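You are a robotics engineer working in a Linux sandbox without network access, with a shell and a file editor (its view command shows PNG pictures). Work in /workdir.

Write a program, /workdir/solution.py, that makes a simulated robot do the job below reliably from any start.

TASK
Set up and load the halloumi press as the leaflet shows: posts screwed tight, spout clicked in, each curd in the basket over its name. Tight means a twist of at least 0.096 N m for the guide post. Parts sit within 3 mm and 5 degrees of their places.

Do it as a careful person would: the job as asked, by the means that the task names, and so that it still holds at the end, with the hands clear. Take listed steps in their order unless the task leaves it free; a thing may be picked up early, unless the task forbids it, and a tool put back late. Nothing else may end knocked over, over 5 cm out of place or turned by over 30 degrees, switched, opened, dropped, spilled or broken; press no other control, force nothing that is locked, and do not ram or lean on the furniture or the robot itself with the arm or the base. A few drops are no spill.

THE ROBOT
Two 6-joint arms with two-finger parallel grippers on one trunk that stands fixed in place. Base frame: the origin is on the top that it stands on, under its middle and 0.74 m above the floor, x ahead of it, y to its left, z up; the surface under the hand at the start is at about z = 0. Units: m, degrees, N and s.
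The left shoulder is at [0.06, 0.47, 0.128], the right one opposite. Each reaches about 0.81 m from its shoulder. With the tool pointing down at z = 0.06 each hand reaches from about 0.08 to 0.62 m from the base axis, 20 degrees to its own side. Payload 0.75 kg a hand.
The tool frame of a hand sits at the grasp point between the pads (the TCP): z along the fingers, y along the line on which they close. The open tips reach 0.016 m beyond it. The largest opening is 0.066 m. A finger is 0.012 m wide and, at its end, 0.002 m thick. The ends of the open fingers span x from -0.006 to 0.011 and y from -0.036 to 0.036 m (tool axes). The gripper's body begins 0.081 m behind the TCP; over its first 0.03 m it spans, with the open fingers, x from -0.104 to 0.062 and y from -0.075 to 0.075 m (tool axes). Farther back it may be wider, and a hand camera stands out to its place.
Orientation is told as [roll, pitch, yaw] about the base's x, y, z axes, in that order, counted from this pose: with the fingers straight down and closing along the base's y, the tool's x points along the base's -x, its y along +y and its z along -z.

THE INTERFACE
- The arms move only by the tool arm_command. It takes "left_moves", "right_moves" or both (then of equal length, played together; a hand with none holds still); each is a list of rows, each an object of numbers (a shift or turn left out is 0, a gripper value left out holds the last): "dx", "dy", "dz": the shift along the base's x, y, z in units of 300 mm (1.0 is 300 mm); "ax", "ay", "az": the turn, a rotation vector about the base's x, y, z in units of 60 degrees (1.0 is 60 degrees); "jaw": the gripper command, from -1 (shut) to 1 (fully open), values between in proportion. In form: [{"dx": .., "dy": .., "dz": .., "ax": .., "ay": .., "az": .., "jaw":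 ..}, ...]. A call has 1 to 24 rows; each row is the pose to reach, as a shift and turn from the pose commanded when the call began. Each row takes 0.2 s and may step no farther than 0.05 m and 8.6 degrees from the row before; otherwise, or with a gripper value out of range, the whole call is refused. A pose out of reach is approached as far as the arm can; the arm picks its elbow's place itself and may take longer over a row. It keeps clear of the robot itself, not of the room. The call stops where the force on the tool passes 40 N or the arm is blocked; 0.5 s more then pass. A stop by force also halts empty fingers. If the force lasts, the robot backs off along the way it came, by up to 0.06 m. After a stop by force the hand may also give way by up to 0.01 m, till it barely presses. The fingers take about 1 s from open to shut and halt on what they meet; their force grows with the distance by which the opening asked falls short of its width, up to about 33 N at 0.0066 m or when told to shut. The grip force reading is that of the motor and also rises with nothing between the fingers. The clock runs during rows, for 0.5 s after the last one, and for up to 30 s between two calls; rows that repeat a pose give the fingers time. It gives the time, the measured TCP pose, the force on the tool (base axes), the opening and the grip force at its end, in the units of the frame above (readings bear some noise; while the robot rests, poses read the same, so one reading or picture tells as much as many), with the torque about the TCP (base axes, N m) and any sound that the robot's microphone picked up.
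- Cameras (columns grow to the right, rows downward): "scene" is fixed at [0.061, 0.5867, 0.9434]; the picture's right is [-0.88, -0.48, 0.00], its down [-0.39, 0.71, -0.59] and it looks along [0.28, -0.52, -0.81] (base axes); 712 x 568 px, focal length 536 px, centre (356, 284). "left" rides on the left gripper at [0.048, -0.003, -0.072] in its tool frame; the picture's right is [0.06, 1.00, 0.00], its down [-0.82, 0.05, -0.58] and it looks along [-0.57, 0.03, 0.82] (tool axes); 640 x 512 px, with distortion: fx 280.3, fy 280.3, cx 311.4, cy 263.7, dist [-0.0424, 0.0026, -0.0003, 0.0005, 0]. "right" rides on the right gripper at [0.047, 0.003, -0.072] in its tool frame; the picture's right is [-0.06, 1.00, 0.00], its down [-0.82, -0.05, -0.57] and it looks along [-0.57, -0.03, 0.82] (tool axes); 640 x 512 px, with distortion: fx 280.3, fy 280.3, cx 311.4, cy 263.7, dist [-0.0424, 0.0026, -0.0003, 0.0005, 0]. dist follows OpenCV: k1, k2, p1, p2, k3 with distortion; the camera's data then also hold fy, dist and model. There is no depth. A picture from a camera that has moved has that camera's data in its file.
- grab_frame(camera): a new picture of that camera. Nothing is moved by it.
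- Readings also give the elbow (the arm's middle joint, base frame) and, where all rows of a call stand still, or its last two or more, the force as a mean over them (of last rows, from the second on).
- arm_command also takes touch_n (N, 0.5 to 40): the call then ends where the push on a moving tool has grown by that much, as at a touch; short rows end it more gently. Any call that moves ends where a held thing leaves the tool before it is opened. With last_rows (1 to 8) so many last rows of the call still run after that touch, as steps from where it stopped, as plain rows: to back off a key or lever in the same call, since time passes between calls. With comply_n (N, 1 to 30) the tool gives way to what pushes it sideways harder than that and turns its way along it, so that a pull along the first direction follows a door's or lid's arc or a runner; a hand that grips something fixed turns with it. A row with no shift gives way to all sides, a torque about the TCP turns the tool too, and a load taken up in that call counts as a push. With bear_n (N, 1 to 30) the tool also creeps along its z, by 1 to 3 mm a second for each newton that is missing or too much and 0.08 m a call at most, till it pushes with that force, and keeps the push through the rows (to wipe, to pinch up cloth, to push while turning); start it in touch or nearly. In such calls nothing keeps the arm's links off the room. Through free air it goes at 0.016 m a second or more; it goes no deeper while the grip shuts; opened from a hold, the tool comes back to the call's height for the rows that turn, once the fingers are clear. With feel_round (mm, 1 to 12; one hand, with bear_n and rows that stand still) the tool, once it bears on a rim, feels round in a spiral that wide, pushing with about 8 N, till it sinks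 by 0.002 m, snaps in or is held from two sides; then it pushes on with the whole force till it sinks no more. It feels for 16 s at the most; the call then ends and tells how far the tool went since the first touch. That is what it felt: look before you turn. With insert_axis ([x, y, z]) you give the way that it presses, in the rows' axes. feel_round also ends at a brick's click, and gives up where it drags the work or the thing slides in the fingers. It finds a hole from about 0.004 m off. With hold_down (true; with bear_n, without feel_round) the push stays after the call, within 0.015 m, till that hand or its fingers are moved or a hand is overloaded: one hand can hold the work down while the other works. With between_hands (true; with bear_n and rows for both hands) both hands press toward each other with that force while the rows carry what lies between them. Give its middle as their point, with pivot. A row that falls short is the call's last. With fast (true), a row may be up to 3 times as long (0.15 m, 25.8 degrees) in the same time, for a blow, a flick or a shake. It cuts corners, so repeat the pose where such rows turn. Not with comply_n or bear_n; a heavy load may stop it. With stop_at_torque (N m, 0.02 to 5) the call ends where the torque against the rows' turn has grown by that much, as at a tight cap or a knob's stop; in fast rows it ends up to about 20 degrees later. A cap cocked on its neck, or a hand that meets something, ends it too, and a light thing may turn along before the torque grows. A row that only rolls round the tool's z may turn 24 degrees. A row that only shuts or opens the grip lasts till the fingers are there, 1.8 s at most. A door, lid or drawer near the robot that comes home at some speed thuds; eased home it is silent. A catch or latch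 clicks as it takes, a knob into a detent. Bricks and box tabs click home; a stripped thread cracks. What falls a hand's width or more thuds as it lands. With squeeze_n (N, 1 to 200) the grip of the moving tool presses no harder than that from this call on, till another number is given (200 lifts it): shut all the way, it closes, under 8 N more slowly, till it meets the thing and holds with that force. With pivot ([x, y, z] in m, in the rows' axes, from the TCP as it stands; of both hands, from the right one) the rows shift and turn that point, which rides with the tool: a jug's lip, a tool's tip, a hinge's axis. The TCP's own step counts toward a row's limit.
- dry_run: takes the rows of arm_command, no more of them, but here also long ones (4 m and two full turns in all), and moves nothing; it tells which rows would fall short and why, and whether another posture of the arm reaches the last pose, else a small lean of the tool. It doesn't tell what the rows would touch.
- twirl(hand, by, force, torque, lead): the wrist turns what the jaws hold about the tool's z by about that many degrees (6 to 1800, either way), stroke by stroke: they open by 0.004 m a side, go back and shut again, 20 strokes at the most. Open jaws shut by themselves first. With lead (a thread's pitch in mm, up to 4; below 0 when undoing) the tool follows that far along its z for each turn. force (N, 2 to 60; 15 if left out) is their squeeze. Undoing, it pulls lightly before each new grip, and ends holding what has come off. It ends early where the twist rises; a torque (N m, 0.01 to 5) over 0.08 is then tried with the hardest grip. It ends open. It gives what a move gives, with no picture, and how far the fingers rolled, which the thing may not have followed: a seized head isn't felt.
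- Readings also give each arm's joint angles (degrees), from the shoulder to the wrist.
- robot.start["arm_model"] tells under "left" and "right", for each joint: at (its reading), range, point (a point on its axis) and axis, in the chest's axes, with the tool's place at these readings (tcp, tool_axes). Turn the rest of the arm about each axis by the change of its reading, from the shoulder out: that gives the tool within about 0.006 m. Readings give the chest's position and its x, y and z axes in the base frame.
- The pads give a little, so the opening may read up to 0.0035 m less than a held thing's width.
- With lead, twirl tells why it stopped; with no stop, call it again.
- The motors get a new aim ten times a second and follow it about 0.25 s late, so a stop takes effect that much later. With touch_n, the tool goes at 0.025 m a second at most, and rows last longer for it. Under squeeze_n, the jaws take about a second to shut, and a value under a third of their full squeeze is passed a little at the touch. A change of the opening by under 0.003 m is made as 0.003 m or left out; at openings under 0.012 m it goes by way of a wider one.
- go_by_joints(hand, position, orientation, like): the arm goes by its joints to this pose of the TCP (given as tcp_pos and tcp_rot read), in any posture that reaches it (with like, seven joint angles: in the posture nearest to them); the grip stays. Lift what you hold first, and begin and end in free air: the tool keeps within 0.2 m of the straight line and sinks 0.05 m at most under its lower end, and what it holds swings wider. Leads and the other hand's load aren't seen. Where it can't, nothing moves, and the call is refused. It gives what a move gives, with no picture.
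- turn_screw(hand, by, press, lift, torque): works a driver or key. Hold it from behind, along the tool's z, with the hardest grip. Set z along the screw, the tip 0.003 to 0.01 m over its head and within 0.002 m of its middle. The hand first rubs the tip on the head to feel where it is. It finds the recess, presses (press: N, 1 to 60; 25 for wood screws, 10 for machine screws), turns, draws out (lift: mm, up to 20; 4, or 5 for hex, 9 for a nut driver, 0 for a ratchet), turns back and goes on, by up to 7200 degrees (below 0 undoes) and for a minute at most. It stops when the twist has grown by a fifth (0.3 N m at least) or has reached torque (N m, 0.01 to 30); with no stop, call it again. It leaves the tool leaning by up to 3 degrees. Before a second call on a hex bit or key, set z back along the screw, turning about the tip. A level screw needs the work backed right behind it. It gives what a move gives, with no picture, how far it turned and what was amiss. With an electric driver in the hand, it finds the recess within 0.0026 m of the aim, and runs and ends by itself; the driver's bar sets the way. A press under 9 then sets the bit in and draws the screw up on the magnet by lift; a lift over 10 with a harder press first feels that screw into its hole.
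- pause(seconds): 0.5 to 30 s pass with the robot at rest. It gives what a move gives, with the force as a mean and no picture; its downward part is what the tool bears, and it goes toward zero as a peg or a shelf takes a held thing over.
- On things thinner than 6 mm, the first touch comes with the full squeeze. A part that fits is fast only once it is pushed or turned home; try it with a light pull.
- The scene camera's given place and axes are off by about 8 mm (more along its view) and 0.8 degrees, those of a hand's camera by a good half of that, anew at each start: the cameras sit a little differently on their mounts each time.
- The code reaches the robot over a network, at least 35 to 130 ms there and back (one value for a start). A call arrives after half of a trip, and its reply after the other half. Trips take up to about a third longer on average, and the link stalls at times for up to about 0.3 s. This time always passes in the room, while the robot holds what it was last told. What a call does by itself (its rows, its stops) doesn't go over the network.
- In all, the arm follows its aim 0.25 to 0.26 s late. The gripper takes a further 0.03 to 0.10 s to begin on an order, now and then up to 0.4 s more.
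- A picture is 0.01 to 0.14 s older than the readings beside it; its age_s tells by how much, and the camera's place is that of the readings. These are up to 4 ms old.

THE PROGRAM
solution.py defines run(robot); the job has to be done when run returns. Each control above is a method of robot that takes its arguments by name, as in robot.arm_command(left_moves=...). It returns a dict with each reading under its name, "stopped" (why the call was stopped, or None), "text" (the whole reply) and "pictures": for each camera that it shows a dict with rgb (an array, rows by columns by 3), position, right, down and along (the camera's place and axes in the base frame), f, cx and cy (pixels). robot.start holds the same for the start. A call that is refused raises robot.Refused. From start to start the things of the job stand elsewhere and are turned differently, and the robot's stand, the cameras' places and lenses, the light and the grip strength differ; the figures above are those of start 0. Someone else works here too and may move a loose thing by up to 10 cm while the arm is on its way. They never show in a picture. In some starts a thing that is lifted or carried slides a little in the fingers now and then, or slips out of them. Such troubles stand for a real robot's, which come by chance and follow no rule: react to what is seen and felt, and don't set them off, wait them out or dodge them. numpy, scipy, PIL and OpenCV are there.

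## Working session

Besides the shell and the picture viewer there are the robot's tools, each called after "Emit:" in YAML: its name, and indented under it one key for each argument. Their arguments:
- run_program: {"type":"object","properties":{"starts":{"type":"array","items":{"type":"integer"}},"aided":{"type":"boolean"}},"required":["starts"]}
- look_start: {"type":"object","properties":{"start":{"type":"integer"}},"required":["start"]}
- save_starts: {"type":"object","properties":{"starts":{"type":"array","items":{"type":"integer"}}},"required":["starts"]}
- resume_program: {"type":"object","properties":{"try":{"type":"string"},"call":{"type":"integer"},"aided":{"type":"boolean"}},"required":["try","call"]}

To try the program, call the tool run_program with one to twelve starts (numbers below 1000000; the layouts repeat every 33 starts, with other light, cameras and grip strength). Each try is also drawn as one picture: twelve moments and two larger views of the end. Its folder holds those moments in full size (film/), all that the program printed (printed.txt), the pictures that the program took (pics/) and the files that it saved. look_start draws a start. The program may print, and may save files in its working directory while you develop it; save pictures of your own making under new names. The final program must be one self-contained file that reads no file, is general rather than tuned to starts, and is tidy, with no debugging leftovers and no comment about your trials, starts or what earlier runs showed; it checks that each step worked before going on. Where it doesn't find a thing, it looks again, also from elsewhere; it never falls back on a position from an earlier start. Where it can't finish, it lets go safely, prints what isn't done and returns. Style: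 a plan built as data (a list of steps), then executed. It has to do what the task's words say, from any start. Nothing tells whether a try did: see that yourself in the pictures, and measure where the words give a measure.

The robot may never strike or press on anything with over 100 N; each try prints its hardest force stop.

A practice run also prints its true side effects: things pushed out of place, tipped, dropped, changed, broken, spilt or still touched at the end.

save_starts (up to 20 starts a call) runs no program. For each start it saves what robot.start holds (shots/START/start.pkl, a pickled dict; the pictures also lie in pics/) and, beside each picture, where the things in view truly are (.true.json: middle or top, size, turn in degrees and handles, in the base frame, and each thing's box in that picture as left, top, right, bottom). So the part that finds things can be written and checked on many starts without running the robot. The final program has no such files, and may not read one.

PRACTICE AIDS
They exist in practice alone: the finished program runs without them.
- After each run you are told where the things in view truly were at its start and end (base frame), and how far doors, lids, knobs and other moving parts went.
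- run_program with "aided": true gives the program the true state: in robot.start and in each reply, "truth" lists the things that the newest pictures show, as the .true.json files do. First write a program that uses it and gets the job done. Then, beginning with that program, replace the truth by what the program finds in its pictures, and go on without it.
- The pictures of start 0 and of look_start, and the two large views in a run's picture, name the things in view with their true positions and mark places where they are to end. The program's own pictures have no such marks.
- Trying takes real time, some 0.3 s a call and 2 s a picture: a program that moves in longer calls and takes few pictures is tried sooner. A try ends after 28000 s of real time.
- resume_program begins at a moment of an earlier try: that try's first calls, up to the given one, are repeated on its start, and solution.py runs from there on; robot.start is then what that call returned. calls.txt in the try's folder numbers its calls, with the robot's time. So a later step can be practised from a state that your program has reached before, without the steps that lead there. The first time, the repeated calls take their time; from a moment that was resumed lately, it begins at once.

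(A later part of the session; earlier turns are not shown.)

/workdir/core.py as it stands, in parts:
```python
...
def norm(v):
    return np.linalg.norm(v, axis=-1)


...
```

View /workdir/runs/039_start308/film.png

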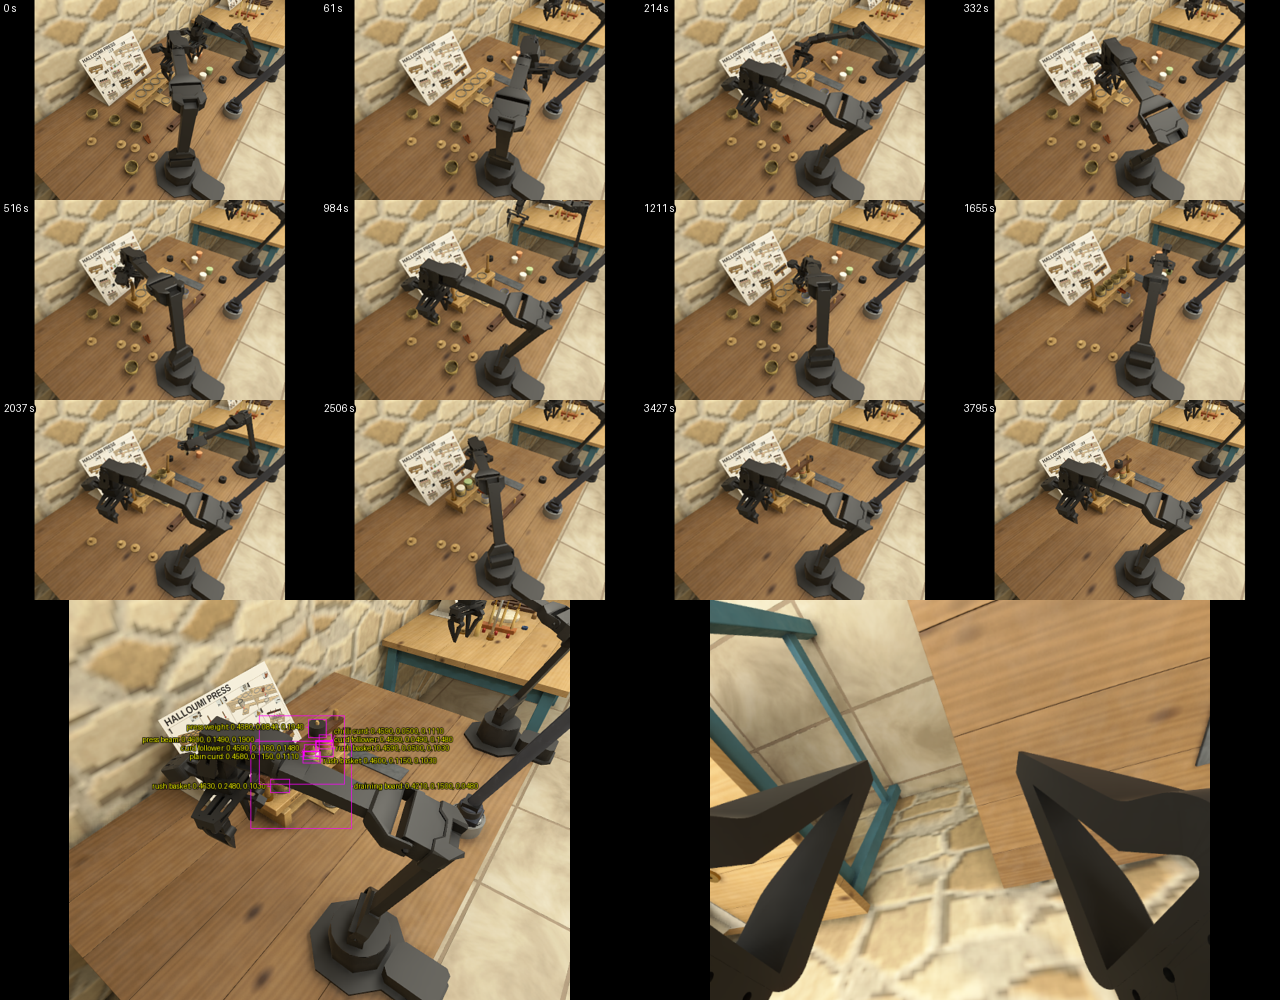

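```bash
cd /workdir && cat > end039.txt <<'EOF'
300 B .422 -.096 -93; cup .356 -.093 .031; bas .462 -.064 .103; plain .46 -.132 .111; fol .457 -.197 .148; bas .466 .001 .103; mint .463 -.064 .111; fol .465 .002 .148; bas .456 -.198 .103; plain .466 .002 .111; fol .463 -.065 .148; bas .46 -.131 .103; chilli .458 -.199 .111; fol .46 -.131 .148; beam .461 -.098 .19; wei .465 -.032 .194
301 B .45 .061 -96; cup .386 .067 .032; bas .48 -.042 .103; plain .502 .156 .111; fol .486 .024 .148; bas .493 .089 .103; mint .494 .089 .111; fol .493 .089 .148; bas .487 .025 .103; plain .487 .025 .111; fol .48 -.043 .148; bas .5 .155 .103; chilli .479 -.041 .111; fol .501 .154 .148; beam .491 .056 .19; wei .485 -.01 .194
302 B .406 .008 -94; cup .341 .013 .031; bas .438 -.093 .103; plain .441 -.028 .111; fol .439 -.093 .148; bas .447 .038 .103; mint .447 .037 .111; fol .453 .105 .148; bas .453 .104 .103; plain .453 .106 .111; fol .447 .038 .148; bas .442 -.027 .103; chilli .438 -.093 .111; fol .442 -.027 .148; beam .446 .004 .19; wei .441 -.061 .194
303 B .432 .067 -96; cup .368 .073 .031; bas .467 .03 .103; plain .468 .031 .111; fol .476 .096 .148; bas .474 .096 .103; mint .476 .096 .111; fol .468 .031 .148; bas .461 -.036 .103; plain .483 .162 .111; fol .462 -.034 .148; bas .482 .161 .103; chilli .461 -.035 .111; fol .482 .163 .148; beam .473 .062 .19; wei .479 .127 .194
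304 B .397 .058 -85; cup .333 .053 .031; bas .428 .16 .103; plain .429 .16 .111; fol .434 .094 .148; bas .434 .094 .103; mint .433 .094 .111; fol .446 -.038 .148; bas .445 -.038 .103; plain .439 .028 .111; fol .439 .029 .148; bas .439 .028 .103; chilli .445 -.038 .111; fol .428 .161 .148; beam .438 .06 .19; wei .433 .126 .194
305 B .44 .003 -86; cup .375 -.001 .031; bas .473 .104 .103; plain .472 .104 .111; fol .479 .039 .148; bas .482 -.028 .103; mint .479 .037 .111; fol .486 -.091 .148; bas .486 -.093 .103; plain .483 -.027 .111; fol .482 -.027 .148; bas .478 .038 .103; chilli .486 -.093 .111; fol .473 .104 .148; beam .48 .005 .19; wei .476 .071 .194
306 B .471 -.053 -89; cup .406 -.055 .031; bas .509 .047 .103; plain .511 .048 .111; fol .514 -.151 .148; bas .51 -.019 .103; mint .51 -.02 .111; fol .509 .047 .148; bas .512 -.151 .103; plain .51 -.085 .111; fol .512 -.084 .148; bas .51 -.085 .103; chilli .513 -.151 .111; fol .51 -.018 .148; beam .512 -.051 .19; wei .514 -.117 .194
307 B .423 -.052 -91; cup .356 -.051 .031; bas .462 -.085 .103; plain .464 .045 .111; fol .461 -.151 .148; bas .462 -.019 .103; mint .463 -.02 .111; fol .464 .046 .148; bas .463 .046 .103; plain .461 -.085 .111; fol .462 -.086 .148; bas .461 -.151 .103; chilli .46 -.151 .111; fol .462 -.019 .148; beam .463 -.052 .19; wei .463 -.118 .194
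308 B .421 .15 -91; cup .356 .151 .031; bas .463 .248 .103; plain .461 .248 .111; fol .461 .249 .148; bas .459 .05 .103; mint .461 .182 .111; fol .459 .116 .148; bas .461 .182 .103; plain .458 .115 .111; fol .458 .049 .148; bas .46 .115 .103; chilli .459 .05 .111; fol .46 .183 .148; beam .46 .149 .19; wei .458 .084 .194
309 B .425 -.003 -91; cup .359 -.003 .031; bas .463 -.036 .103; plain .465 .096 .111; fol .463 -.102 .148; bas .462 -.101 .103; mint .464 .029 .111; fol .463 -.036 .148; bas .465 .094 .103; plain .463 -.037 .111; fol .463 .03 .148; bas .463 .03 .103; chilli .463 -.101 .111; fol .464 .095 .148; beam .465 -.004 .19; wei .465 -.07 .194
310 B .456 .063 -91; cup .39 .064 .031; bas .498 .16 .103; plain .498 .162 .111; fol .499 .161 .148; bas .497 .095 .103; mint .496 .095 .111; fol .495 .029 .148; bas .494 .029 .103; plain .495 .028 .111; fol .497 .095 .148; bas .491 -.037 .103; chilli .491 -.037 .111; fol .491 -.038 .148; beam .495 .062 .19; wei .493 -.004 .194
311 B .428 -.044 -85; cup .362 -.049 .031; bas .464 -.008 .103; plain .469 -.075 .111; fol .458 .056 .148; bas .459 .057 .103; mint .465 -.007 .111; fol .47 -.072 .148; bas .47 -.075 .103; plain .46 .057 .111; fol .465 -.006 .148; bas .475 -.139 .103; chilli .475 -.139 .111; fol .475 -.139 .148; beam .466 -.04 .19; wei .461 .026 .194
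EOF
cat > t_end.py <<'EOF'
# true end positions against their places; board heading is refined within its 1 degree rounding
import sys,numpy as np
R=(99,33,-33,-99)
PL={'cup':[(-105,0)],'bas':[(0,y) for y in R],'fol':[(0,y) for y in R],'plain':[(0,99),(0,-33)],'mint':[(0,33)],'chilli':[(0,-99)],'beam':[(0,0)],'wei':[(0,66),(0,-66)]}
Z={'cup':31,'bas':103,'fol':148,'plain':111,'mint':111,'chilli':111,'beam':190,'wei':194}
for l in open(sys.argv[1]):
    parts=[p.split() for p in l.split(';')]; st=parts[0][0]; bx,by,a=map(float,parts[0][2:])
    P=[(p[0],np.array(p[1:],float)*1000) for p in parts[1:]]
    best=None
    for da in np.arange(-.5,.51,.05):
      for dx in np.arange(-.5,.51,.25):
       for dy in np.arange(-.5,.51,.25):
        h=np.radians(a+90+da); M=np.array([[np.cos(h),-np.sin(h)],[np.sin(h),np.cos(h)]])
        o=np.array([bx*1000+dx,by*1000+dy])+M@[39.75,0]
        e=[min(np.linalg.norm(M.T@(v[:2]-o)-q) for q in PL[k]) for k,v in P]
        if best is None or np.sum(np.square(e))<best[0]: best=(np.sum(np.square(e)),e)
    e=best[1]; W={}
    for (k,v),x in zip(P,e): k2='curd' if k in('plain','mint','chilli') else k; W[k2]=max(W.get(k2,0),x)
    print(st,' '.join('%s %.1f'%kv for kv in W.items()),'| dz max %.0f'%max(abs(v[2]-Z[k]) for k,v in P))
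EOF
python3 t_end.py end039.txt; ls runs/039_start308/pics | tail -4; ls runs/039_start308/pics | wc -l; grep -v "arm_command$\|grab_frame$" runs/039_start308/calls.txt | head
```

```text
300 cup 0.5 bas 1.3 curd 2.4 fol 1.3 beam 0.2 wei 0.9 | dz max 0
301 cup 0.7 bas 1.3 curd 1.9 fol 1.2 beam 1.1 wei 2.1 | dz max 1
302 cup 0.6 bas 0.9 curd 2.0 fol 1.2 beam 1.6 wei 0.9 | dz max 0
303 cup 1.3 bas 1.3 curd 0.9 fol 1.5 beam 1.6 wei 1.7 | dz max 0
304 cup 1.0 bas 0.7 curd 1.1 fol 1.5 beam 1.5 wei 1.8 | dz max 0
305 cup 0.3 bas 0.7 curd 2.0 fol 2.2 beam 0.6 wei 0.6 | dz max 0
306 cup 1.2 bas 1.6 curd 2.1 fol 1.1 beam 1.2 wei 1.9 | dz max 0
307 cup 1.3 bas 0.8 curd 1.6 fol 0.8 beam 0.9 wei 1.6 | dz max 0
308 cup 0.7 bas 1.1 curd 2.0 fol 1.4 beam 0.3 wei 1.4 | dz max 0
309 cup 0.6 bas 1.9 curd 1.4 fol 1.6 beam 1.0 wei 1.5 | dz max 0
310 cup 0.5 bas 1.7 curd 1.7 fol 1.8 beam 0.4 wei 0.6 | dz max 0
311 cup 0.6 bas 1.4 curd 1.6 fol 2.2 beam 1.3 wei 1.2 | dz max 0
991_left.json
991_left.png
998_right.json
998_right.png
512
```

```bash
cd /workdir && cat mont.py; F=""; for s in 300 301 302 303 304 305 306 307 308 309 310 311; do f=$(ls runs/039_start$s/pics/*.png | awk -F/ '{print $NF}' | sort -n | tail -1); F="$F runs/039_start$s/pics/$f"; done; echo $F; python3 mont.py /tmp/m1.png 4 0.7 0 $F
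```

```text
import sys, cv2, numpy as np
def mont(files,out,cols=3,scale=1.0,rot=False,label=True):
    ims=[]
    for f in files:
        im=cv2.imread(f) if isinstance(f,str) else f
        if rot: im=cv2.rotate(im,cv2.ROTATE_180)
        if scale!=1: im=cv2.resize(im,None,fx=scale,fy=scale,interpolation=cv2.INTER_CUBIC if scale>1 else cv2.INTER_AREA)
        if label and isinstance(f,str):
            cv2.putText(im,f.split('/')[-1][:-4],(4,16),0,0.55,(0,0,0),3); cv2.putText(im,f.split('/')[-1][:-4],(4,16),0,0.55,(255,255,0),1)
        ims.append(im)
    H=max(i.shape[0] for i in ims); W=max(i.shape[1] for i in ims)
    rows=(len(ims)+cols-1)//cols
    m=np.zeros((rows*H,min(cols,len(ims))*W,3),np.uint8)
    for k,i in enumerate(ims): m[k//cols*H:k//cols*H+i.shape[0],k%cols*W:k%cols*W+i.shape[1]]=i
    cv2.imwrite(out,m)
if __name__=='__main__':
    a=sys.argv
    mont(a[5:],a[1],int(a[2]),float(a[3]),a[4]=='1')
runs/039_start300/pics/1804_right.png runs/039_start301/pics/1892_right.png runs/039_start302/pics/1469_right.png runs/039_start303/pics/1565_right.png runs/039_start304/pics/1509_right.png runs/039_start305/pics/1640_right.png runs/039_start306/pics/1509_right.png runs/039_start307/pics/1705_right.png runs/039_start308/pics/1621_left.png runs/039_start309/pics/1648_right.png runs/039_start310/pics/1626_right.png runs/039_start311/pics/1657_right.png
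```

View /tmp/m1.png

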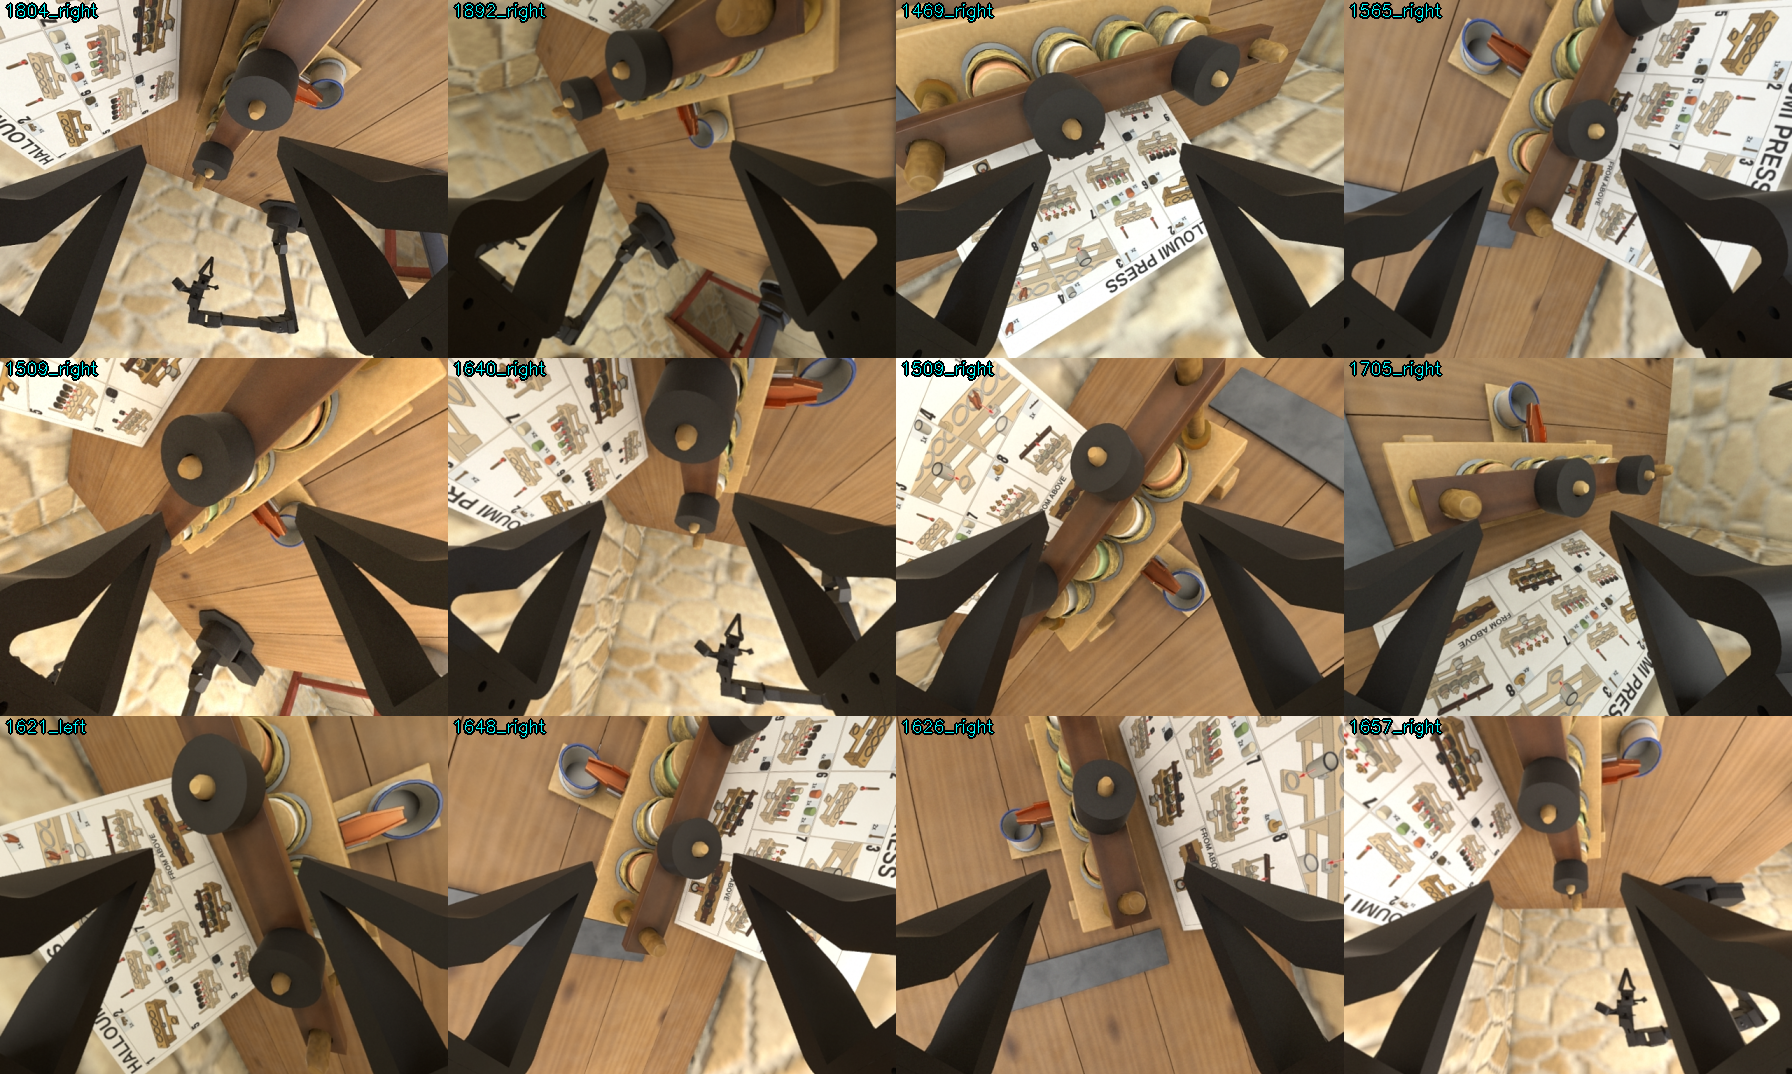

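```bash
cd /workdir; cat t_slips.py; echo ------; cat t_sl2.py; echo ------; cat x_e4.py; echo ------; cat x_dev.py
```

```text
import glob,re
for d in sorted(glob.glob('runs/03[3-6]_start*')):
    if int(d.split('start')[1])<66: continue
    try: L=open(d+'/log.txt').read().split('\n')
    except: continue
    for i,l in enumerate(L):
        if 'BALK' in l and ('left the tool' in l or "in its fingers" in l):
            j=max(k for k in range(i) if ' tilt ' in L[k] and 'pinch' in L[k]); g=max(k for k in range(i) if 'grip w' in L[k])
            nxt=[x for x in L[i:i+80] if 'stray' in x][:2]
            f=lambda s:' '.join(s.split())
            print(d[5:],f(L[j])[:150]); print('     grip',L[g].split()[0],'slip',l.split()[0],f(re.search(r'tcp \[.*?\]',l).group(0)),'|',f(nxt[-1])[:90] if nxt else '')
------
import glob,re,sys,numpy as np
for d in sorted(glob.glob(sys.argv[1])):
    L=open(d+'/log.txt').read().split('\n'); big=[]; slips=[]; g=[]; kind=None
    for l in L:
        if ' tilt ' in l and 'pinch' in l: kind=l.split()[1]
        m=re.search(r'fit_in_hand (\w+) found ([\d.]+) moved \[(.*?)\]',l)
        if m:
            v=np.array(m.group(3).split(),float)
            if np.linalg.norm(v[:3])>3.2 or np.linalg.norm(v[3:])>4: big.append('%s%s(%.0f,%.0f)'%(m.group(1)[:2],l.split()[0],np.linalg.norm(v[:3]),np.linalg.norm(v[3:])))
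        if 'BALK' in l and 'left the tool' in l: slips.append(kind)
        m=re.search(r'grip w ([\d.]+) f ([\d.]+)',l)
        if m and kind=='curd': g.append((float(m.group(1)),float(m.group(2))))
    print(d[5:],'slips',slips,'curd w/f',np.round(np.mean(g,0),1) if g else '','|',' '.join(big))
------
# dev: full runs in which the harness itself drops things on the way (starts 200..299)
import random
RND=random.Random(START); NOW=[None]; FINAL=[False]
DROPS=[RND.choice([0,1]),8,9,10,11,RND.choice([0,1,2,4,5,6,7]),RND.choice([0,1,12,13,14,15,16,17,18])]*(200<=START<300)
_go=Table.go
def go(s,arm,goal):
    if not(arm.cargo and NOW[0] in DROPS and (s.carried[0].final or RND.random()<.3)): return _go(s,arm,goal)
    DROPS.remove(NOW[0]); P=np.vstack(route(arm,goal,s.relief(arm.cargo))); d=np.r_[0,np.cumsum(norm(np.diff(arm.tool_at(P)[:,:3,3],axis=0)))]
    arm.follow(P[:max(3,int(np.searchsorted(d,d[-1]*RND.uniform(.15,1))))])
    say('DROP',arm.cargo.kind,np.round(arm.cargo.centre*1e3),'lean %.0f'%(lean(arm.cargo.pose)/DEG)); arm.grip(WIDEST)
    raise Trouble('dropped')
Table.go=go
_stray=find_stray
def find_stray(t,views,known,middle,reach):
    f,m=_stray(t,views,known,middle,reach); say('    stray',t.kind,'reach %.2f merit %.2f'%(reach,m),f.centre*1e3,'lean %.0f'%(lean(f.pose)/DEG))
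    for v in nearest_views(views,f.centre,1): overlay(v,[(f.shape,f.pose)],'%04d_%s_stray_%d'%(ROBOT.n,t.kind,v.call),known)
    dump([v.arm for v in views],views,'stray_%04d.pkl'%ROBOT.n,thing=dict(t.__dict__),known=[dict(k.__dict__) for k in known],middle=middle,reach=reach)
    return f,m
class Logged:
    def __init__(s,r): s.__dict__.update(r=r,start=r.start,Refused=r.Refused)
    def __getattr__(s,k):
        f=getattr(s.r,k)
        def g(*a,**kw):
            out=f(*a,**kw)
            if out.get('truth'):
                with open('truth.pkl','ab') as o: pickle.dump((ROBOT.n,NOW[0],out['truth']),o)
            return out
        return g
def fit(s,step,tol):
    try: _fit(s,step,tol)
    except Trouble as e: (say if 'dropped' in str(e) else shout)('TROUBLE step',PLAN.index(step),e); raise
Workshop.fit=fit
def run(robot):
    shop=fresh(Logged(robot)); shop.survey(); shop.read_names(); say(shop.names,[(t.flavour,t.lost) for t in shop.all_of('curd')])
    failed=set()
    try:
        for i in range(len(PLAN)):
            if set(PLAN[i].covers)&failed or (i>=16 and failed&set(PLAN[:2])): failed.add(PLAN[i]); continue
            NOW[0]=i; say('=== STEP',i,PLAN[i].kind); save(shop)
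            try: shop.complete(PLAN[i])
            except (Trouble,Defeat) as e:
                shout('GIVEN UP',i,e); failed.add(PLAN[i]); shop.stand_down()
                if any(t.lost for t in shop.things) or shop.carried: return
        NOW[0]=19; save(shop); shout('DONE' if not failed else 'END')
    finally: shop.stand_down()
------
# ---- dev harness
import pickle, os, re, time, copy, traceback
np.set_printoptions(precision=1,suppress=True,linewidth=190)
START=int(re.search(r'start(\d+)',os.getcwd()).group(1)) if 'start' in os.getcwd() else -1
RUN=os.path.basename(os.getcwd())
S6=np.repeat([1e3,1/DEG],3)
class Counted:
    def __init__(s,robot,n=0): s.__dict__.update(r=robot,n=n,start=robot.start,Refused=robot.Refused)
    def __getattr__(s,k):
        f=getattr(s.r,k)
        def g(*a,**kw):
            s.__dict__['n']+=1; return f(*a,**kw)
        return g
ROBOT=None
def say(*a):
    with open('log.txt','a') as f: print('[%d]'%ROBOT.n,*a,file=f)
def shout(*a): say(*a); print('[%d]'%ROBOT.n,*a,flush=True)
def armstate(a): return {k:v for k,v in a.__dict__.items() if k not in('robot','reply','cargo','view')}
def save(shop,label=''):
    os.makedirs('/workdir/state',exist_ok=True)
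    d=dict(arms=[armstate(a) for a in shop.arms],things=[dict(t.__dict__) for t in shop.things],extra=dict(names=shop.names,carried=None,busy=None),parts={PLAN.index(k):shop.things.index(v) for k,v in shop.parts.items()},seated=[PLAN.index(k) for k in shop.seated])
    pickle.dump(d,open(f'/workdir/state/{RUN}_{ROBOT.n}.pkl','wb')); say('SAVED',label)
def restore(robot,run,n):
    global ROBOT
    ROBOT=Counted(robot,n); d=pickle.load(open(f'/workdir/state/{run}_{n}.pkl','rb'))
    shop=Workshop.__new__(Workshop); shop.arms=[]; shop.__dict__.update(d['extra'])
    for s in d['arms']:
        a=Arm.__new__(Arm); a.__dict__.update(s); a.cargo=None; a.robot=ROBOT; a.read(robot.start); shop.arms.append(a)
    shop.things=[Thing(**t) for t in d['things']]; shop.parts={PLAN[k]:shop.things[v] for k,v in d['parts'].items()}
    shop.seated={PLAN[k] for k in d['seated']}
    return shop
def fresh(robot):
    global ROBOT
    ROBOT=Counted(robot); return Workshop(ROBOT)
def overlay(v,items,name,others=()):
    P=[v.project(apply(T,s.points[v.outline(s,T,others)])) for s,T in items]
    A=np.vstack(P) if sum(map(len,P)) else np.array([[320,256.]])
    half=int(np.clip(np.ptp(A,axis=0).max()/2+35,90,256)); c=(A.min(0)+A.max(0))/2
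    x0=int(np.clip(c[0]-half,0,640-2*half)); y0=int(np.clip(c[1]-half,0,512-2*half)); scale=260/half
    im=cv2.resize(v.rgb[y0:y0+2*half,x0:x0+2*half,::-1],(520,520),interpolation=cv2.INTER_CUBIC)
    for p in P:
        for u in (p-[x0,y0]+.5)*scale-.5: cv2.circle(im,(int(round(u[0]*8)),int(round(u[1]*8))),5,(255,255,0),-1,cv2.LINE_AA,3)
    os.makedirs('ov',exist_ok=True); cv2.imwrite(f'ov/{name}.jpg',cv2.rotate(im,cv2.ROTATE_180))
_look=Arm.look
def look(a):
    v=_look(a); v.call=ROBOT.n; return v
Arm.look=look
_best=best_fit
def best_fit(shape,T,views,doubt,plays,others):
    U,found=_best(shape,T,views,doubt,plays,others)
    kind=([k for k,s in SHAPES.items() if s is shape]+['board'])[0]; st=traceback.extract_stack()
    caller=[f.name for f in st[:-1] if f.name not in('refit','board_shift','<genexpr>','<listcomp>')][-1]
    d=twist_between(T,U); A=views[0].tool[:3,:3] if caller=='fit_in_hand' else np.eye(3)
    c=shape.centre if kind!='board' else apply(inverse(T),np.mean([v.tool[:3,3] for v in views],0))
    say('   ',caller,kind,'found %.2f'%found,'moved',np.r_[(apply(U,c)-apply(T,c))@A,d[3:]@A]*S6)
    with open('fits.pkl','ab') as f: pickle.dump(dict(n=ROBOT.n,caller=caller,kind=kind,T=T,U=U,found=found,doubt=doubt,plays=plays,views=[dict(call=v.call,hand=v.arm.hand,tool=v.tool,pose=v.pose,opening=v.opening) for v in views],others=[(o.kind,o.pose) for o in others]),f)
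    for i,v in enumerate(views[-2:]): overlay(v,[(shape,U)],'%04d_%s_%s%s'%(ROBOT.n,kind,caller,'_%d'%v.call if caller in('measure','find_again','locate_board') else ''),others)
    return U,found
def state(a): return 'w %.1f f %.1f F %s M %s'%(a.opening*1e3,a.reply[a.hand+'_finger_force'],np.array(a.reply[a.hand+'_wrist_force']),a.reply[a.hand+'_moment'])
_send=Arm.send
def send(a,c,**o):
    try: _send(a,c,**o)
    finally:
        for line in a.reply['text'].split('\n'):
            if line.strip() and not re.match('time:|(left|right)(_| joints allow)|chest |stops so far',line): say('   !!',line[:200])
Arm.send=send
_balk=Arm.balk
def balk(a,reason): say('   BALK',a.hand,reason,'q',a.q/DEG,'tcp',a.tool[:3,3]*1e3,state(a)); _balk(a,reason)
Arm.balk=balk
_grip=Arm.grip
def peek(a,kind,U,label):
    v=a.look(); T,f=_best(SHAPES[kind],U,[v],spread_of(1.5,1.5,.3,.5,.5,.1),[spread_of(3,3)],[])
    say('    peek',label,kind,'%.2f'%f,twist_between(U,T)*S6,state(a)); overlay(v,[(SHAPES[kind],U)],'%04d_%s_%s'%(ROBOT.n,kind,label)); return T
_let_go=Hands.let_go
PEEK=None
def let_go(s):
    global PEEK
    a=s.busy[0]; t=a.cargo
    PEEK=(t.kind,t.pose) if t is not None and t.kind in('curd','follower') and a.holding else None
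    try: _let_go(s)
    finally:
        if PEEK: peek(a,*PEEK,'away')
        PEEK=None
Hands.let_go=let_go
def grip(a,o,*s,**k):
    if PEEK: peek(a,*PEEK,'held')
    _grip(a,o,*s,**k)
    if PEEK: peek(a,*PEEK,'open')
    if o==0: say('    grip',state(a))
Arm.grip=grip
_settle=Arm.settle
def settle(a,T,tip,*r,**k):
    m0=a.miss(T,tip); n=ROBOT.n; TRACE.clear()
    try: _settle(a,T,tip,*r,**k)
    finally: say('    settle',m0[:3]*1e3,'->',a.miss(T,tip)*S6,'in',ROBOT.n-n,*(['trace',np.array(TRACE)[:,:3].ravel()*1e3] if len(TRACE)>4 else []))
Arm.settle=settle
_lower=Hands.lower
def lower(s,a,T,way,foot,end,arc):
    n=ROBOT.n; TRACE.clear(); g=_lower(s,a,T,way,foot,end,arc); say('    lower to %.0f: %.1f'%(end*1e3,g*1e3),'lateral',np.array(TRACE)[:,:2].ravel()*1e3 if TRACE else '','z',np.array(TRACE)[:,2]*1e3 if TRACE else '','rot',a.miss(T,foot)[3:]/DEG,state(a)); return g
TRACE=[]; _inch=Arm.inch
def inch(a,T,tip,arc,free=True): _inch(a,T,tip,arc,free); TRACE.append(a.miss(T,tip))
Arm.inch=inch
Hands.lower=lower
_clarity=Table.clarity
def clarity(s,a,T):
    c=_clarity(s,a,T)
    if traceback.extract_stack()[-2].name=='bring': say('    clarity %.1f'%c)
    return c
Table.clarity=clarity
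_sfa=Hands.sight_from_aside
def sight_from_aside(s,a,hover):
    r=_sfa(s,a,hover); say('    ASIDE',a.cargo.kind,twist_between(hover,a.tool)*S6,'clarity %.1f'%_clarity(s,a,a.tool)); return r
Hands.sight_from_aside=sight_from_aside
def describe(t,leg): say(t.kind,t.flavour,t.centre*1e3,leg.arm.hand,'tilt %.0f/%.0f'%(lean(-t.pose@leg.grasp.tool)/DEG,lean(-leg.target@leg.grasp.tool)/DEG),'pinch',apply(leg.grasp.tool,leg.grasp.pinch)*1e3,'cost %.1f'%leg.cost,'->',leg.target[:3,3]*1e3,'final' if leg.final else '')
def dump(arms,views,name,**more):
    A={a.hand:armstate(a) for a in arms}
    V=[{**v.__dict__,'arm':v.arm.hand,'colour':None,'rgb':cv2.imencode('.png',v.rgb)[1]} for v in views]
    pickle.dump(dict(arms=A,views=V,**more),open(name,'wb'))
_calibrate=calibrate
def calibrate(arms,views):
    e=_calibrate(arms,views); say('calibrated %.2f'%e); dump(arms,views,'survey.pkl'); return e
_take=Hands.take
def take(s,t,leg): describe(t,leg); _take(s,t,leg)
Hands.take=take
_drive=Arm.drive
def drive(a,T,free=True,relax=True):
    q0,c0,f0=a.q,a.command,a.friction
    _drive(a,T,free,relax)
    with open('drives.pkl','ab') as f: pickle.dump(dict(n=ROBOT.n,hand=a.hand,q0=q0,c0=c0,T=T[-2:],rows=len(T),q1=a.q,c1=a.command,f=f0,free=free,relax=relax,load=a.load,offsets=a.offsets,caller=traceback.extract_stack()[-2].name),f)
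    if not relax: say('    stroke Mz %.2f'%a.twist,'w %.1f'%(a.opening*1e3),'off',a.miss(a.tool_at(T[-1]),STROKE_PINCH)[:3]*1e3)
    elif a.load<0: say('    press',a.load,a.miss(a.tool_at(T[-1]),STROKE_PINCH)*S6,state(a))
Arm.drive=drive
_merit=merit_of
def merit_of(t,found,views,others):
    m=_merit(t,found,views,others)
    if traceback.extract_stack()[-2].name=='refit': say('      merit %.2f'%m)
    return m
_measure=Workshop.measure
def measure(s,step,count):
    r=_measure(s,step,count); t=s.parts[step]; m=inverse(step.place(s.board))@t.pose
    say('    PLACE',t.kind,np.r_[apply(m,t.shape.centre)-t.shape.centre,turn_of(m[:3,:3])]*S6,'misfit %.2f'%r,'board',s.board.pose[:2,3]*1e3,'%.2f'%(heading(s.board.pose)/DEG)); return r
Workshop.measure=measure
_fit=Workshop.fit
def fit(s,step,tol):
    try: _fit(s,step,tol)
    except Trouble as e: shout('TROUBLE step',PLAN.index(step),e); raise
Workshop.fit=fit
for _n in ('free_hands','locate_board','find_again','set_down','stand_down','make_room'):
    def _w(s,*a,_f=getattr(Workshop,_n),_n=_n):
        say('  --',_n,*[t.kind for t in a if hasattr(t,'kind')])
        try: _f(s,*a)
        except Trouble as e: shout('  FAILED',_n,e); raise
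    setattr(Workshop,_n,_w)
def work(shop,steps):
    try:
        for i in steps:
            step=PLAN[i]; say('=== STEP',i,step.kind,'friction',*[np.round(a.friction/DEG,2).tolist() for a in shop.arms]); save(shop)
            shop.complete(step)
        save(shop); shout('DONE')
    except (Trouble,Defeat) as e: shout('GIVEN UP',i,e)
    finally: shop.stand_down()
```

```bash
cd /workdir && cat src/d_arm.py; cat t_blk.py
```

```text
# ----------------------------------------------------------------------- arms

WEIGHTS = 9.81 * np.array([0, 0, 0.86, 0, 0.51, 0.65])
COMPLIANCE = np.array([0, 0.17, 0.15, 0.6, 0.4, 0]) * DEG
FRICTION = np.array([0.27, 0.2, 0.25, 0.03, 0.08, 0.05]) * DEG
FRICTION_PER_SAG = 0.3
CREEP = np.array([0, 0, 0.75, 0, 0, 0])
WAKE_UP = np.array([0, 0, 0, 0, 0, 0.9]) * DEG
WIDEST = 0.066
LIGHT_PUSH = 4
ROW_SHIFT, ROW_TURN = 0.03, 6 * DEG
PATH_ROWS = 18


def camera_pose(picture):
    return pose(picture["position"], orthonormal(np.c_[picture["right"], picture["down"], picture["along"]]))


class Arm:
    """One arm, in true angles and poses. Its moves make up for the sag and friction of its joints."""

    def __init__(self, robot, hand):
        model, chest = robot.start["arm_model"][hand], np.array(robot.start["chest position"])
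        self.robot, self.hand = robot, hand
        self.shoulder = self.told_shoulder = np.round(chest + model["point"][1], 3)
        self.offsets, self.load, self.jaw, self.mounts_seen = np.zeros(6), 0.0, WIDEST, []
        self.friction, self.table_tint = FRICTION, np.zeros(3, np.float32)
        self.cargo, self.held, self.view, self.shunned, self.clicked = None, None, None, [], False
        self.read(robot.start)
        self.mount = self.told_mount = inverse(self.tool) @ camera_pose(robot.start["pictures"][hand])
        self.command = self.reading + self.sag(self.reading)

    def read(self, reply):
        axes = Rotation.from_euler("xyz", reply[self.hand + "_tcp_rot"], degrees=True).as_matrix() @ tool_axes(0)
        self.reading = backward(self.told_shoulder, pose(reply[self.hand + "_tcp_pos"], axes))
        self.opening = reply[self.hand + "_gripper_width"]
        self.reply = reply
        if self.cargo:
            self.cargo.pose = self.tool @ self.held

    def hold(self, thing):
        """From now on the thing's pose rides with the tool."""
        self.cargo, self.held = thing, inverse(self.tool) @ thing.pose

    @property
    def cargo_skin(self):
        return apply(self.held, self.cargo.shape.skin[::3]) if self.cargo else np.zeros((0, 3))

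    @property
    def q(self):
        return self.reading + self.offsets

    @property
    def tool(self):
        return self.tool_at(self.q)

    def tool_at(self, q):
        return forward(self.shoulder, q)[0]

    def line(self, A, B):
        """Joint angles along the straight line from A to B, or None where it leaves the arm's reach."""
        twist = twist_between(A, B)
        count = 2 + int(max(norm(twist[:3]) / 0.008, norm(twist[3:]) / (3 * DEG)))
        path = np.array([backward(self.shoulder, nudged(A, twist * share)) for share in np.linspace(0, 1, count)])
        return path if within_limits(path[1:], 5 * DEG) and np.abs(np.diff(path, axis=0)).max() < 30 * DEG else None

    @property
    def holding(self):
        return self.jaw == 0 and self.opening > 5 * MM

    @property
    def twist(self):
        """The torque on the tool about the upright, with the joints' friction."""
        return self.reply[self.hand + "_moment"][2]

    def sag(self, q):
        """By how much the command has to lead the joints so that they bear the arm and its load."""
        T, points, axes = forward(self.shoulder, q)
        levers = np.cross(axes[:, None], np.vstack([points, T[:3, 3]]) - points[:, None])[..., 2]
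        return COMPLIANCE * (np.triu(levers) @ np.r_[WEIGHTS, self.load])

    def send(self, commands, **options):
        start, rows = forward(self.shoulder, self.command)[0], []
        jump = twist_between(start, forward(self.shoulder, commands[0])[0])
        lead_in = np.linspace(self.command, commands[0], 2 + int(norm(jump[:3]) / 0.04 + norm(jump[3:]) / (8 * DEG)))
        for command in [*lead_in[1:], *commands[1:]]:
            twist = twist_between(start, forward(self.shoulder, command)[0]) / np.repeat([0.3, 60 * DEG], 3)
            rows.append(dict(zip(("dx", "dy", "dz", "ax", "ay", "az"), twist.tolist()), jaw=2 * self.jaw / WIDEST - 1))
        try:
            self.read(self.robot.arm_command(**{self.hand + "_moves": rows}, **options))
        except self.robot.Refused as refusal:
            raise Trouble(f"a move of the {self.hand} arm was refused: {refusal}")
        self.command = commands[-1]
        for sound in re.findall(r"\b(snap|click|pop)\b", self.reply["text"]):
            self.clicked = sound != "pop"
        if self.reply["stopped"] or "out of reach" in self.reply["text"]:
            self.command = self.reading + self.sag(self.reading)
            self.balk(self.reply["stopped"] or "out of reach")

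    def balk(self, reason):
        """Gives up a move. Unless that is for a lost load, later plans shun the posture."""
        if "left the tool" in reason:
            self.jaw = self.opening
        else:
            self.shunned.append(self.q)
        raise Trouble(f"the {self.hand} arm was stopped: {reason}")

    def relax(self):
        self.send([self.reading + self.sag(self.reading)] * 2)

    def drive(self, targets, free=True, relax=True):
        """One call through the targets. After a move through free air, the miss corrects the next commands."""
        start, targets, way, commands = self.reading, targets - self.offsets, np.zeros(6), []
        for q, step in zip(targets, np.diff([start, *targets], axis=0)):
            way, sag = np.where(np.abs(step) > 0.01 * DEG, np.sign(step), way), self.sag(q)
            commands.append(q + sag + way * (self.friction + FRICTION_PER_SAG * np.abs(sag)))
        rest = targets[-1] + sag
        self.send(commands + [commands[-1] + WAKE_UP, commands[-1] - WAKE_UP, rest + WAKE_UP, rest] * relax)
        if free:
            miss, slid = (targets[-1] - self.reading).clip(-DEG, DEG), np.abs(targets[-1] - start) > DEG
            self.command = self.command - 0.4 * np.maximum(np.abs(way), CREEP) * miss
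            self.friction = np.clip(self.friction + 0.1 * slid * way * miss, 0, 3 * FRICTION)

    def follow(self, path, pace=1.0, free=True):
        """Runs along a path of joint angles, easing in and out."""
        path = np.array(path)
        tools = [self.tool_at(q) for q in path]
        twists = np.array([twist_between(a, b) for a, b in zip(tools, tools[1:])])
        rows = np.maximum(norm(twists[:, :3]) / ROW_SHIFT, norm(twists[:, 3:]) / ROW_TURN)
        clock = np.r_[0, np.cumsum(rows / pace + 1e-6)]
        calls = int(clock[-1] / (PATH_ROWS - 3)) + 1
        span = clock[-1] / calls
        speeds = np.ones(int(span) + 1) if span < 2 else np.r_[0.3, 0.7, np.ones(int(span) - 1), 0.6, 0.25, 0.08]
        for call in range(calls):
            times = span * (call + np.cumsum(speeds) / speeds.sum())
            self.drive(np.array([np.interp(times, clock, joint) for joint in path.T]).T, free)

    def glide(self, T, pace=1.0, free=True):
        path = self.line(self.tool, T)
        if path is None:
            raise Trouble(f"the {self.hand} arm has no straight way there")
        self.follow(path, pace, free)

    def miss(self, T, tip):
        """The twist that would take the tool to T, with its shift measured at the tip, a point of the tool."""
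        return twist_between(self.tool @ pose(tip), T @ pose(tip))

    def inch(self, T, tip, arc, free=True):
        """A step of a few millimetres. The wrist stands in for the sticky waist and elbow where it can."""
        tool, points, axes = forward(self.shoulder, self.q)
        weights = np.repeat([1, 0.02], 3)
        slopes, miss = np.c_[np.cross(axes, apply(tool, tip) - points), axes], self.miss(T, tip)
        for moving in ([1, 3, 4, 5], [0, 1, 3, 4, 5], [1, 2, 3, 4, 5], [0, 1, 2, 3, 4, 5]):
            step = np.zeros(6)
            step[moving] = np.linalg.lstsq((slopes[moving] * weights).T, miss * weights, rcond=1e-3)[0]
            if norm((miss - step @ slopes)[3:]) < 0.75 * arc:
                break
        self.drive(self.q + step * [[0.6], [1]], free)

    def settle(self, T, tip, within=0.8 * MM, arc=1.2 * DEG):
        """Corrects the pose in free air till the tip is off by no more than that, or twice as much in height."""
        for attempt in range(12):
            miss, lenience = self.miss(T, tip), 1.2 ** max(attempt - 3, 0)
            off = norm(miss[:3] * [1, 1, 0.5])
            if off < within * lenience and norm(miss[3:]) < arc * lenience:
                return
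            if attempt >= 3 and off > 4 * MM:
                break
            if norm(miss[:3]) > 6 * MM or norm(miss[3:]) > 3 * DEG:
                self.glide(T, 0.3)
            else:
                self.inch(T, tip, arc)
        self.relax()
        self.balk("it is held up")

    def grip(self, opening, **limit):
        self.jaw = float(np.clip(opening, 0, WIDEST))
        self.send([self.command] * 3, **limit)

    def press(self, force):
        """Bears down where the tool stands, harder and harder till a click is heard, and eases off to a light push."""
        q, load = self.q, self.load
        try:
            for self.load in -np.arange(10, force + 1, 5):
                if not self.clicked:
                    self.drive(q[None], free=False)
            self.load = -LIGHT_PUSH
            self.send(np.linspace(self.command, self.reading + self.sag(self.reading), 8))
        finally:
            self.load = load

    def look(self):
        picture = self.robot.grab_frame(camera=self.hand)["pictures"][self.hand]
        told_tool = forward(self.told_shoulder, self.reading)[0]
        self.mounts_seen.append(inverse(told_tool) @ camera_pose(picture))
        self.view = View(self, picture, camera_pose(picture))
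        return self.view


from t_prop import *
import os
CASES={(203,2210):17,(213,1010):8,(215,2372):15,(227,1152):8,(227,1698):10,(228,717):5}
def case(s,n):
    c=f'state/blk_{s}_{n}.pkl'
    D,views,t,known=get(f'runs/038_start{s}/stray_{n:04d}.pkl')
    if not os.path.exists(c): pickle.dump(find_stray(t,views,known,D['middle'],D['reach'])[0].pose,open(c,'wb'))
    t.pose=pickle.load(open(c,'rb'))
    st=sorted(glob.glob(f'state/038_start{s}_*.pkl'))[0]; arms,_=state(f'038_start{s}',st.split('_')[-1][:-4])
    for a in arms: a.shunned=[]
    return arms,t,known
if __name__=='__main__':
  for (s,n),i in CASES.items():
    arms,t,known=case(s,n); board=[k for k in known if k.kind=='board'][0]
    print(s,t.kind,t.centre*1e3,'axis',t.pose[:3,2],'in board',apply(inverse(board.pose),t.centre)*1e3,'leaflet',[k for k in known if k.kind=='leaflet'][0].pose[:2,3]*1e3)
    for label,things in (('all',known),('none',[]),('board',[board]),('leaflet',[k for k in known if k.kind=='leaflet']),('fixed',[k for k in known if k.placed or k.kind in SCENERY])):
        rel=Relief(things); print('    ',label,[(a.hand,round(float(grasp_costs(a,t.kind,grasps_of(t.kind,t.tipped),t.pose,rel,LIFT)[0].min()),1)) for a in arms])
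```

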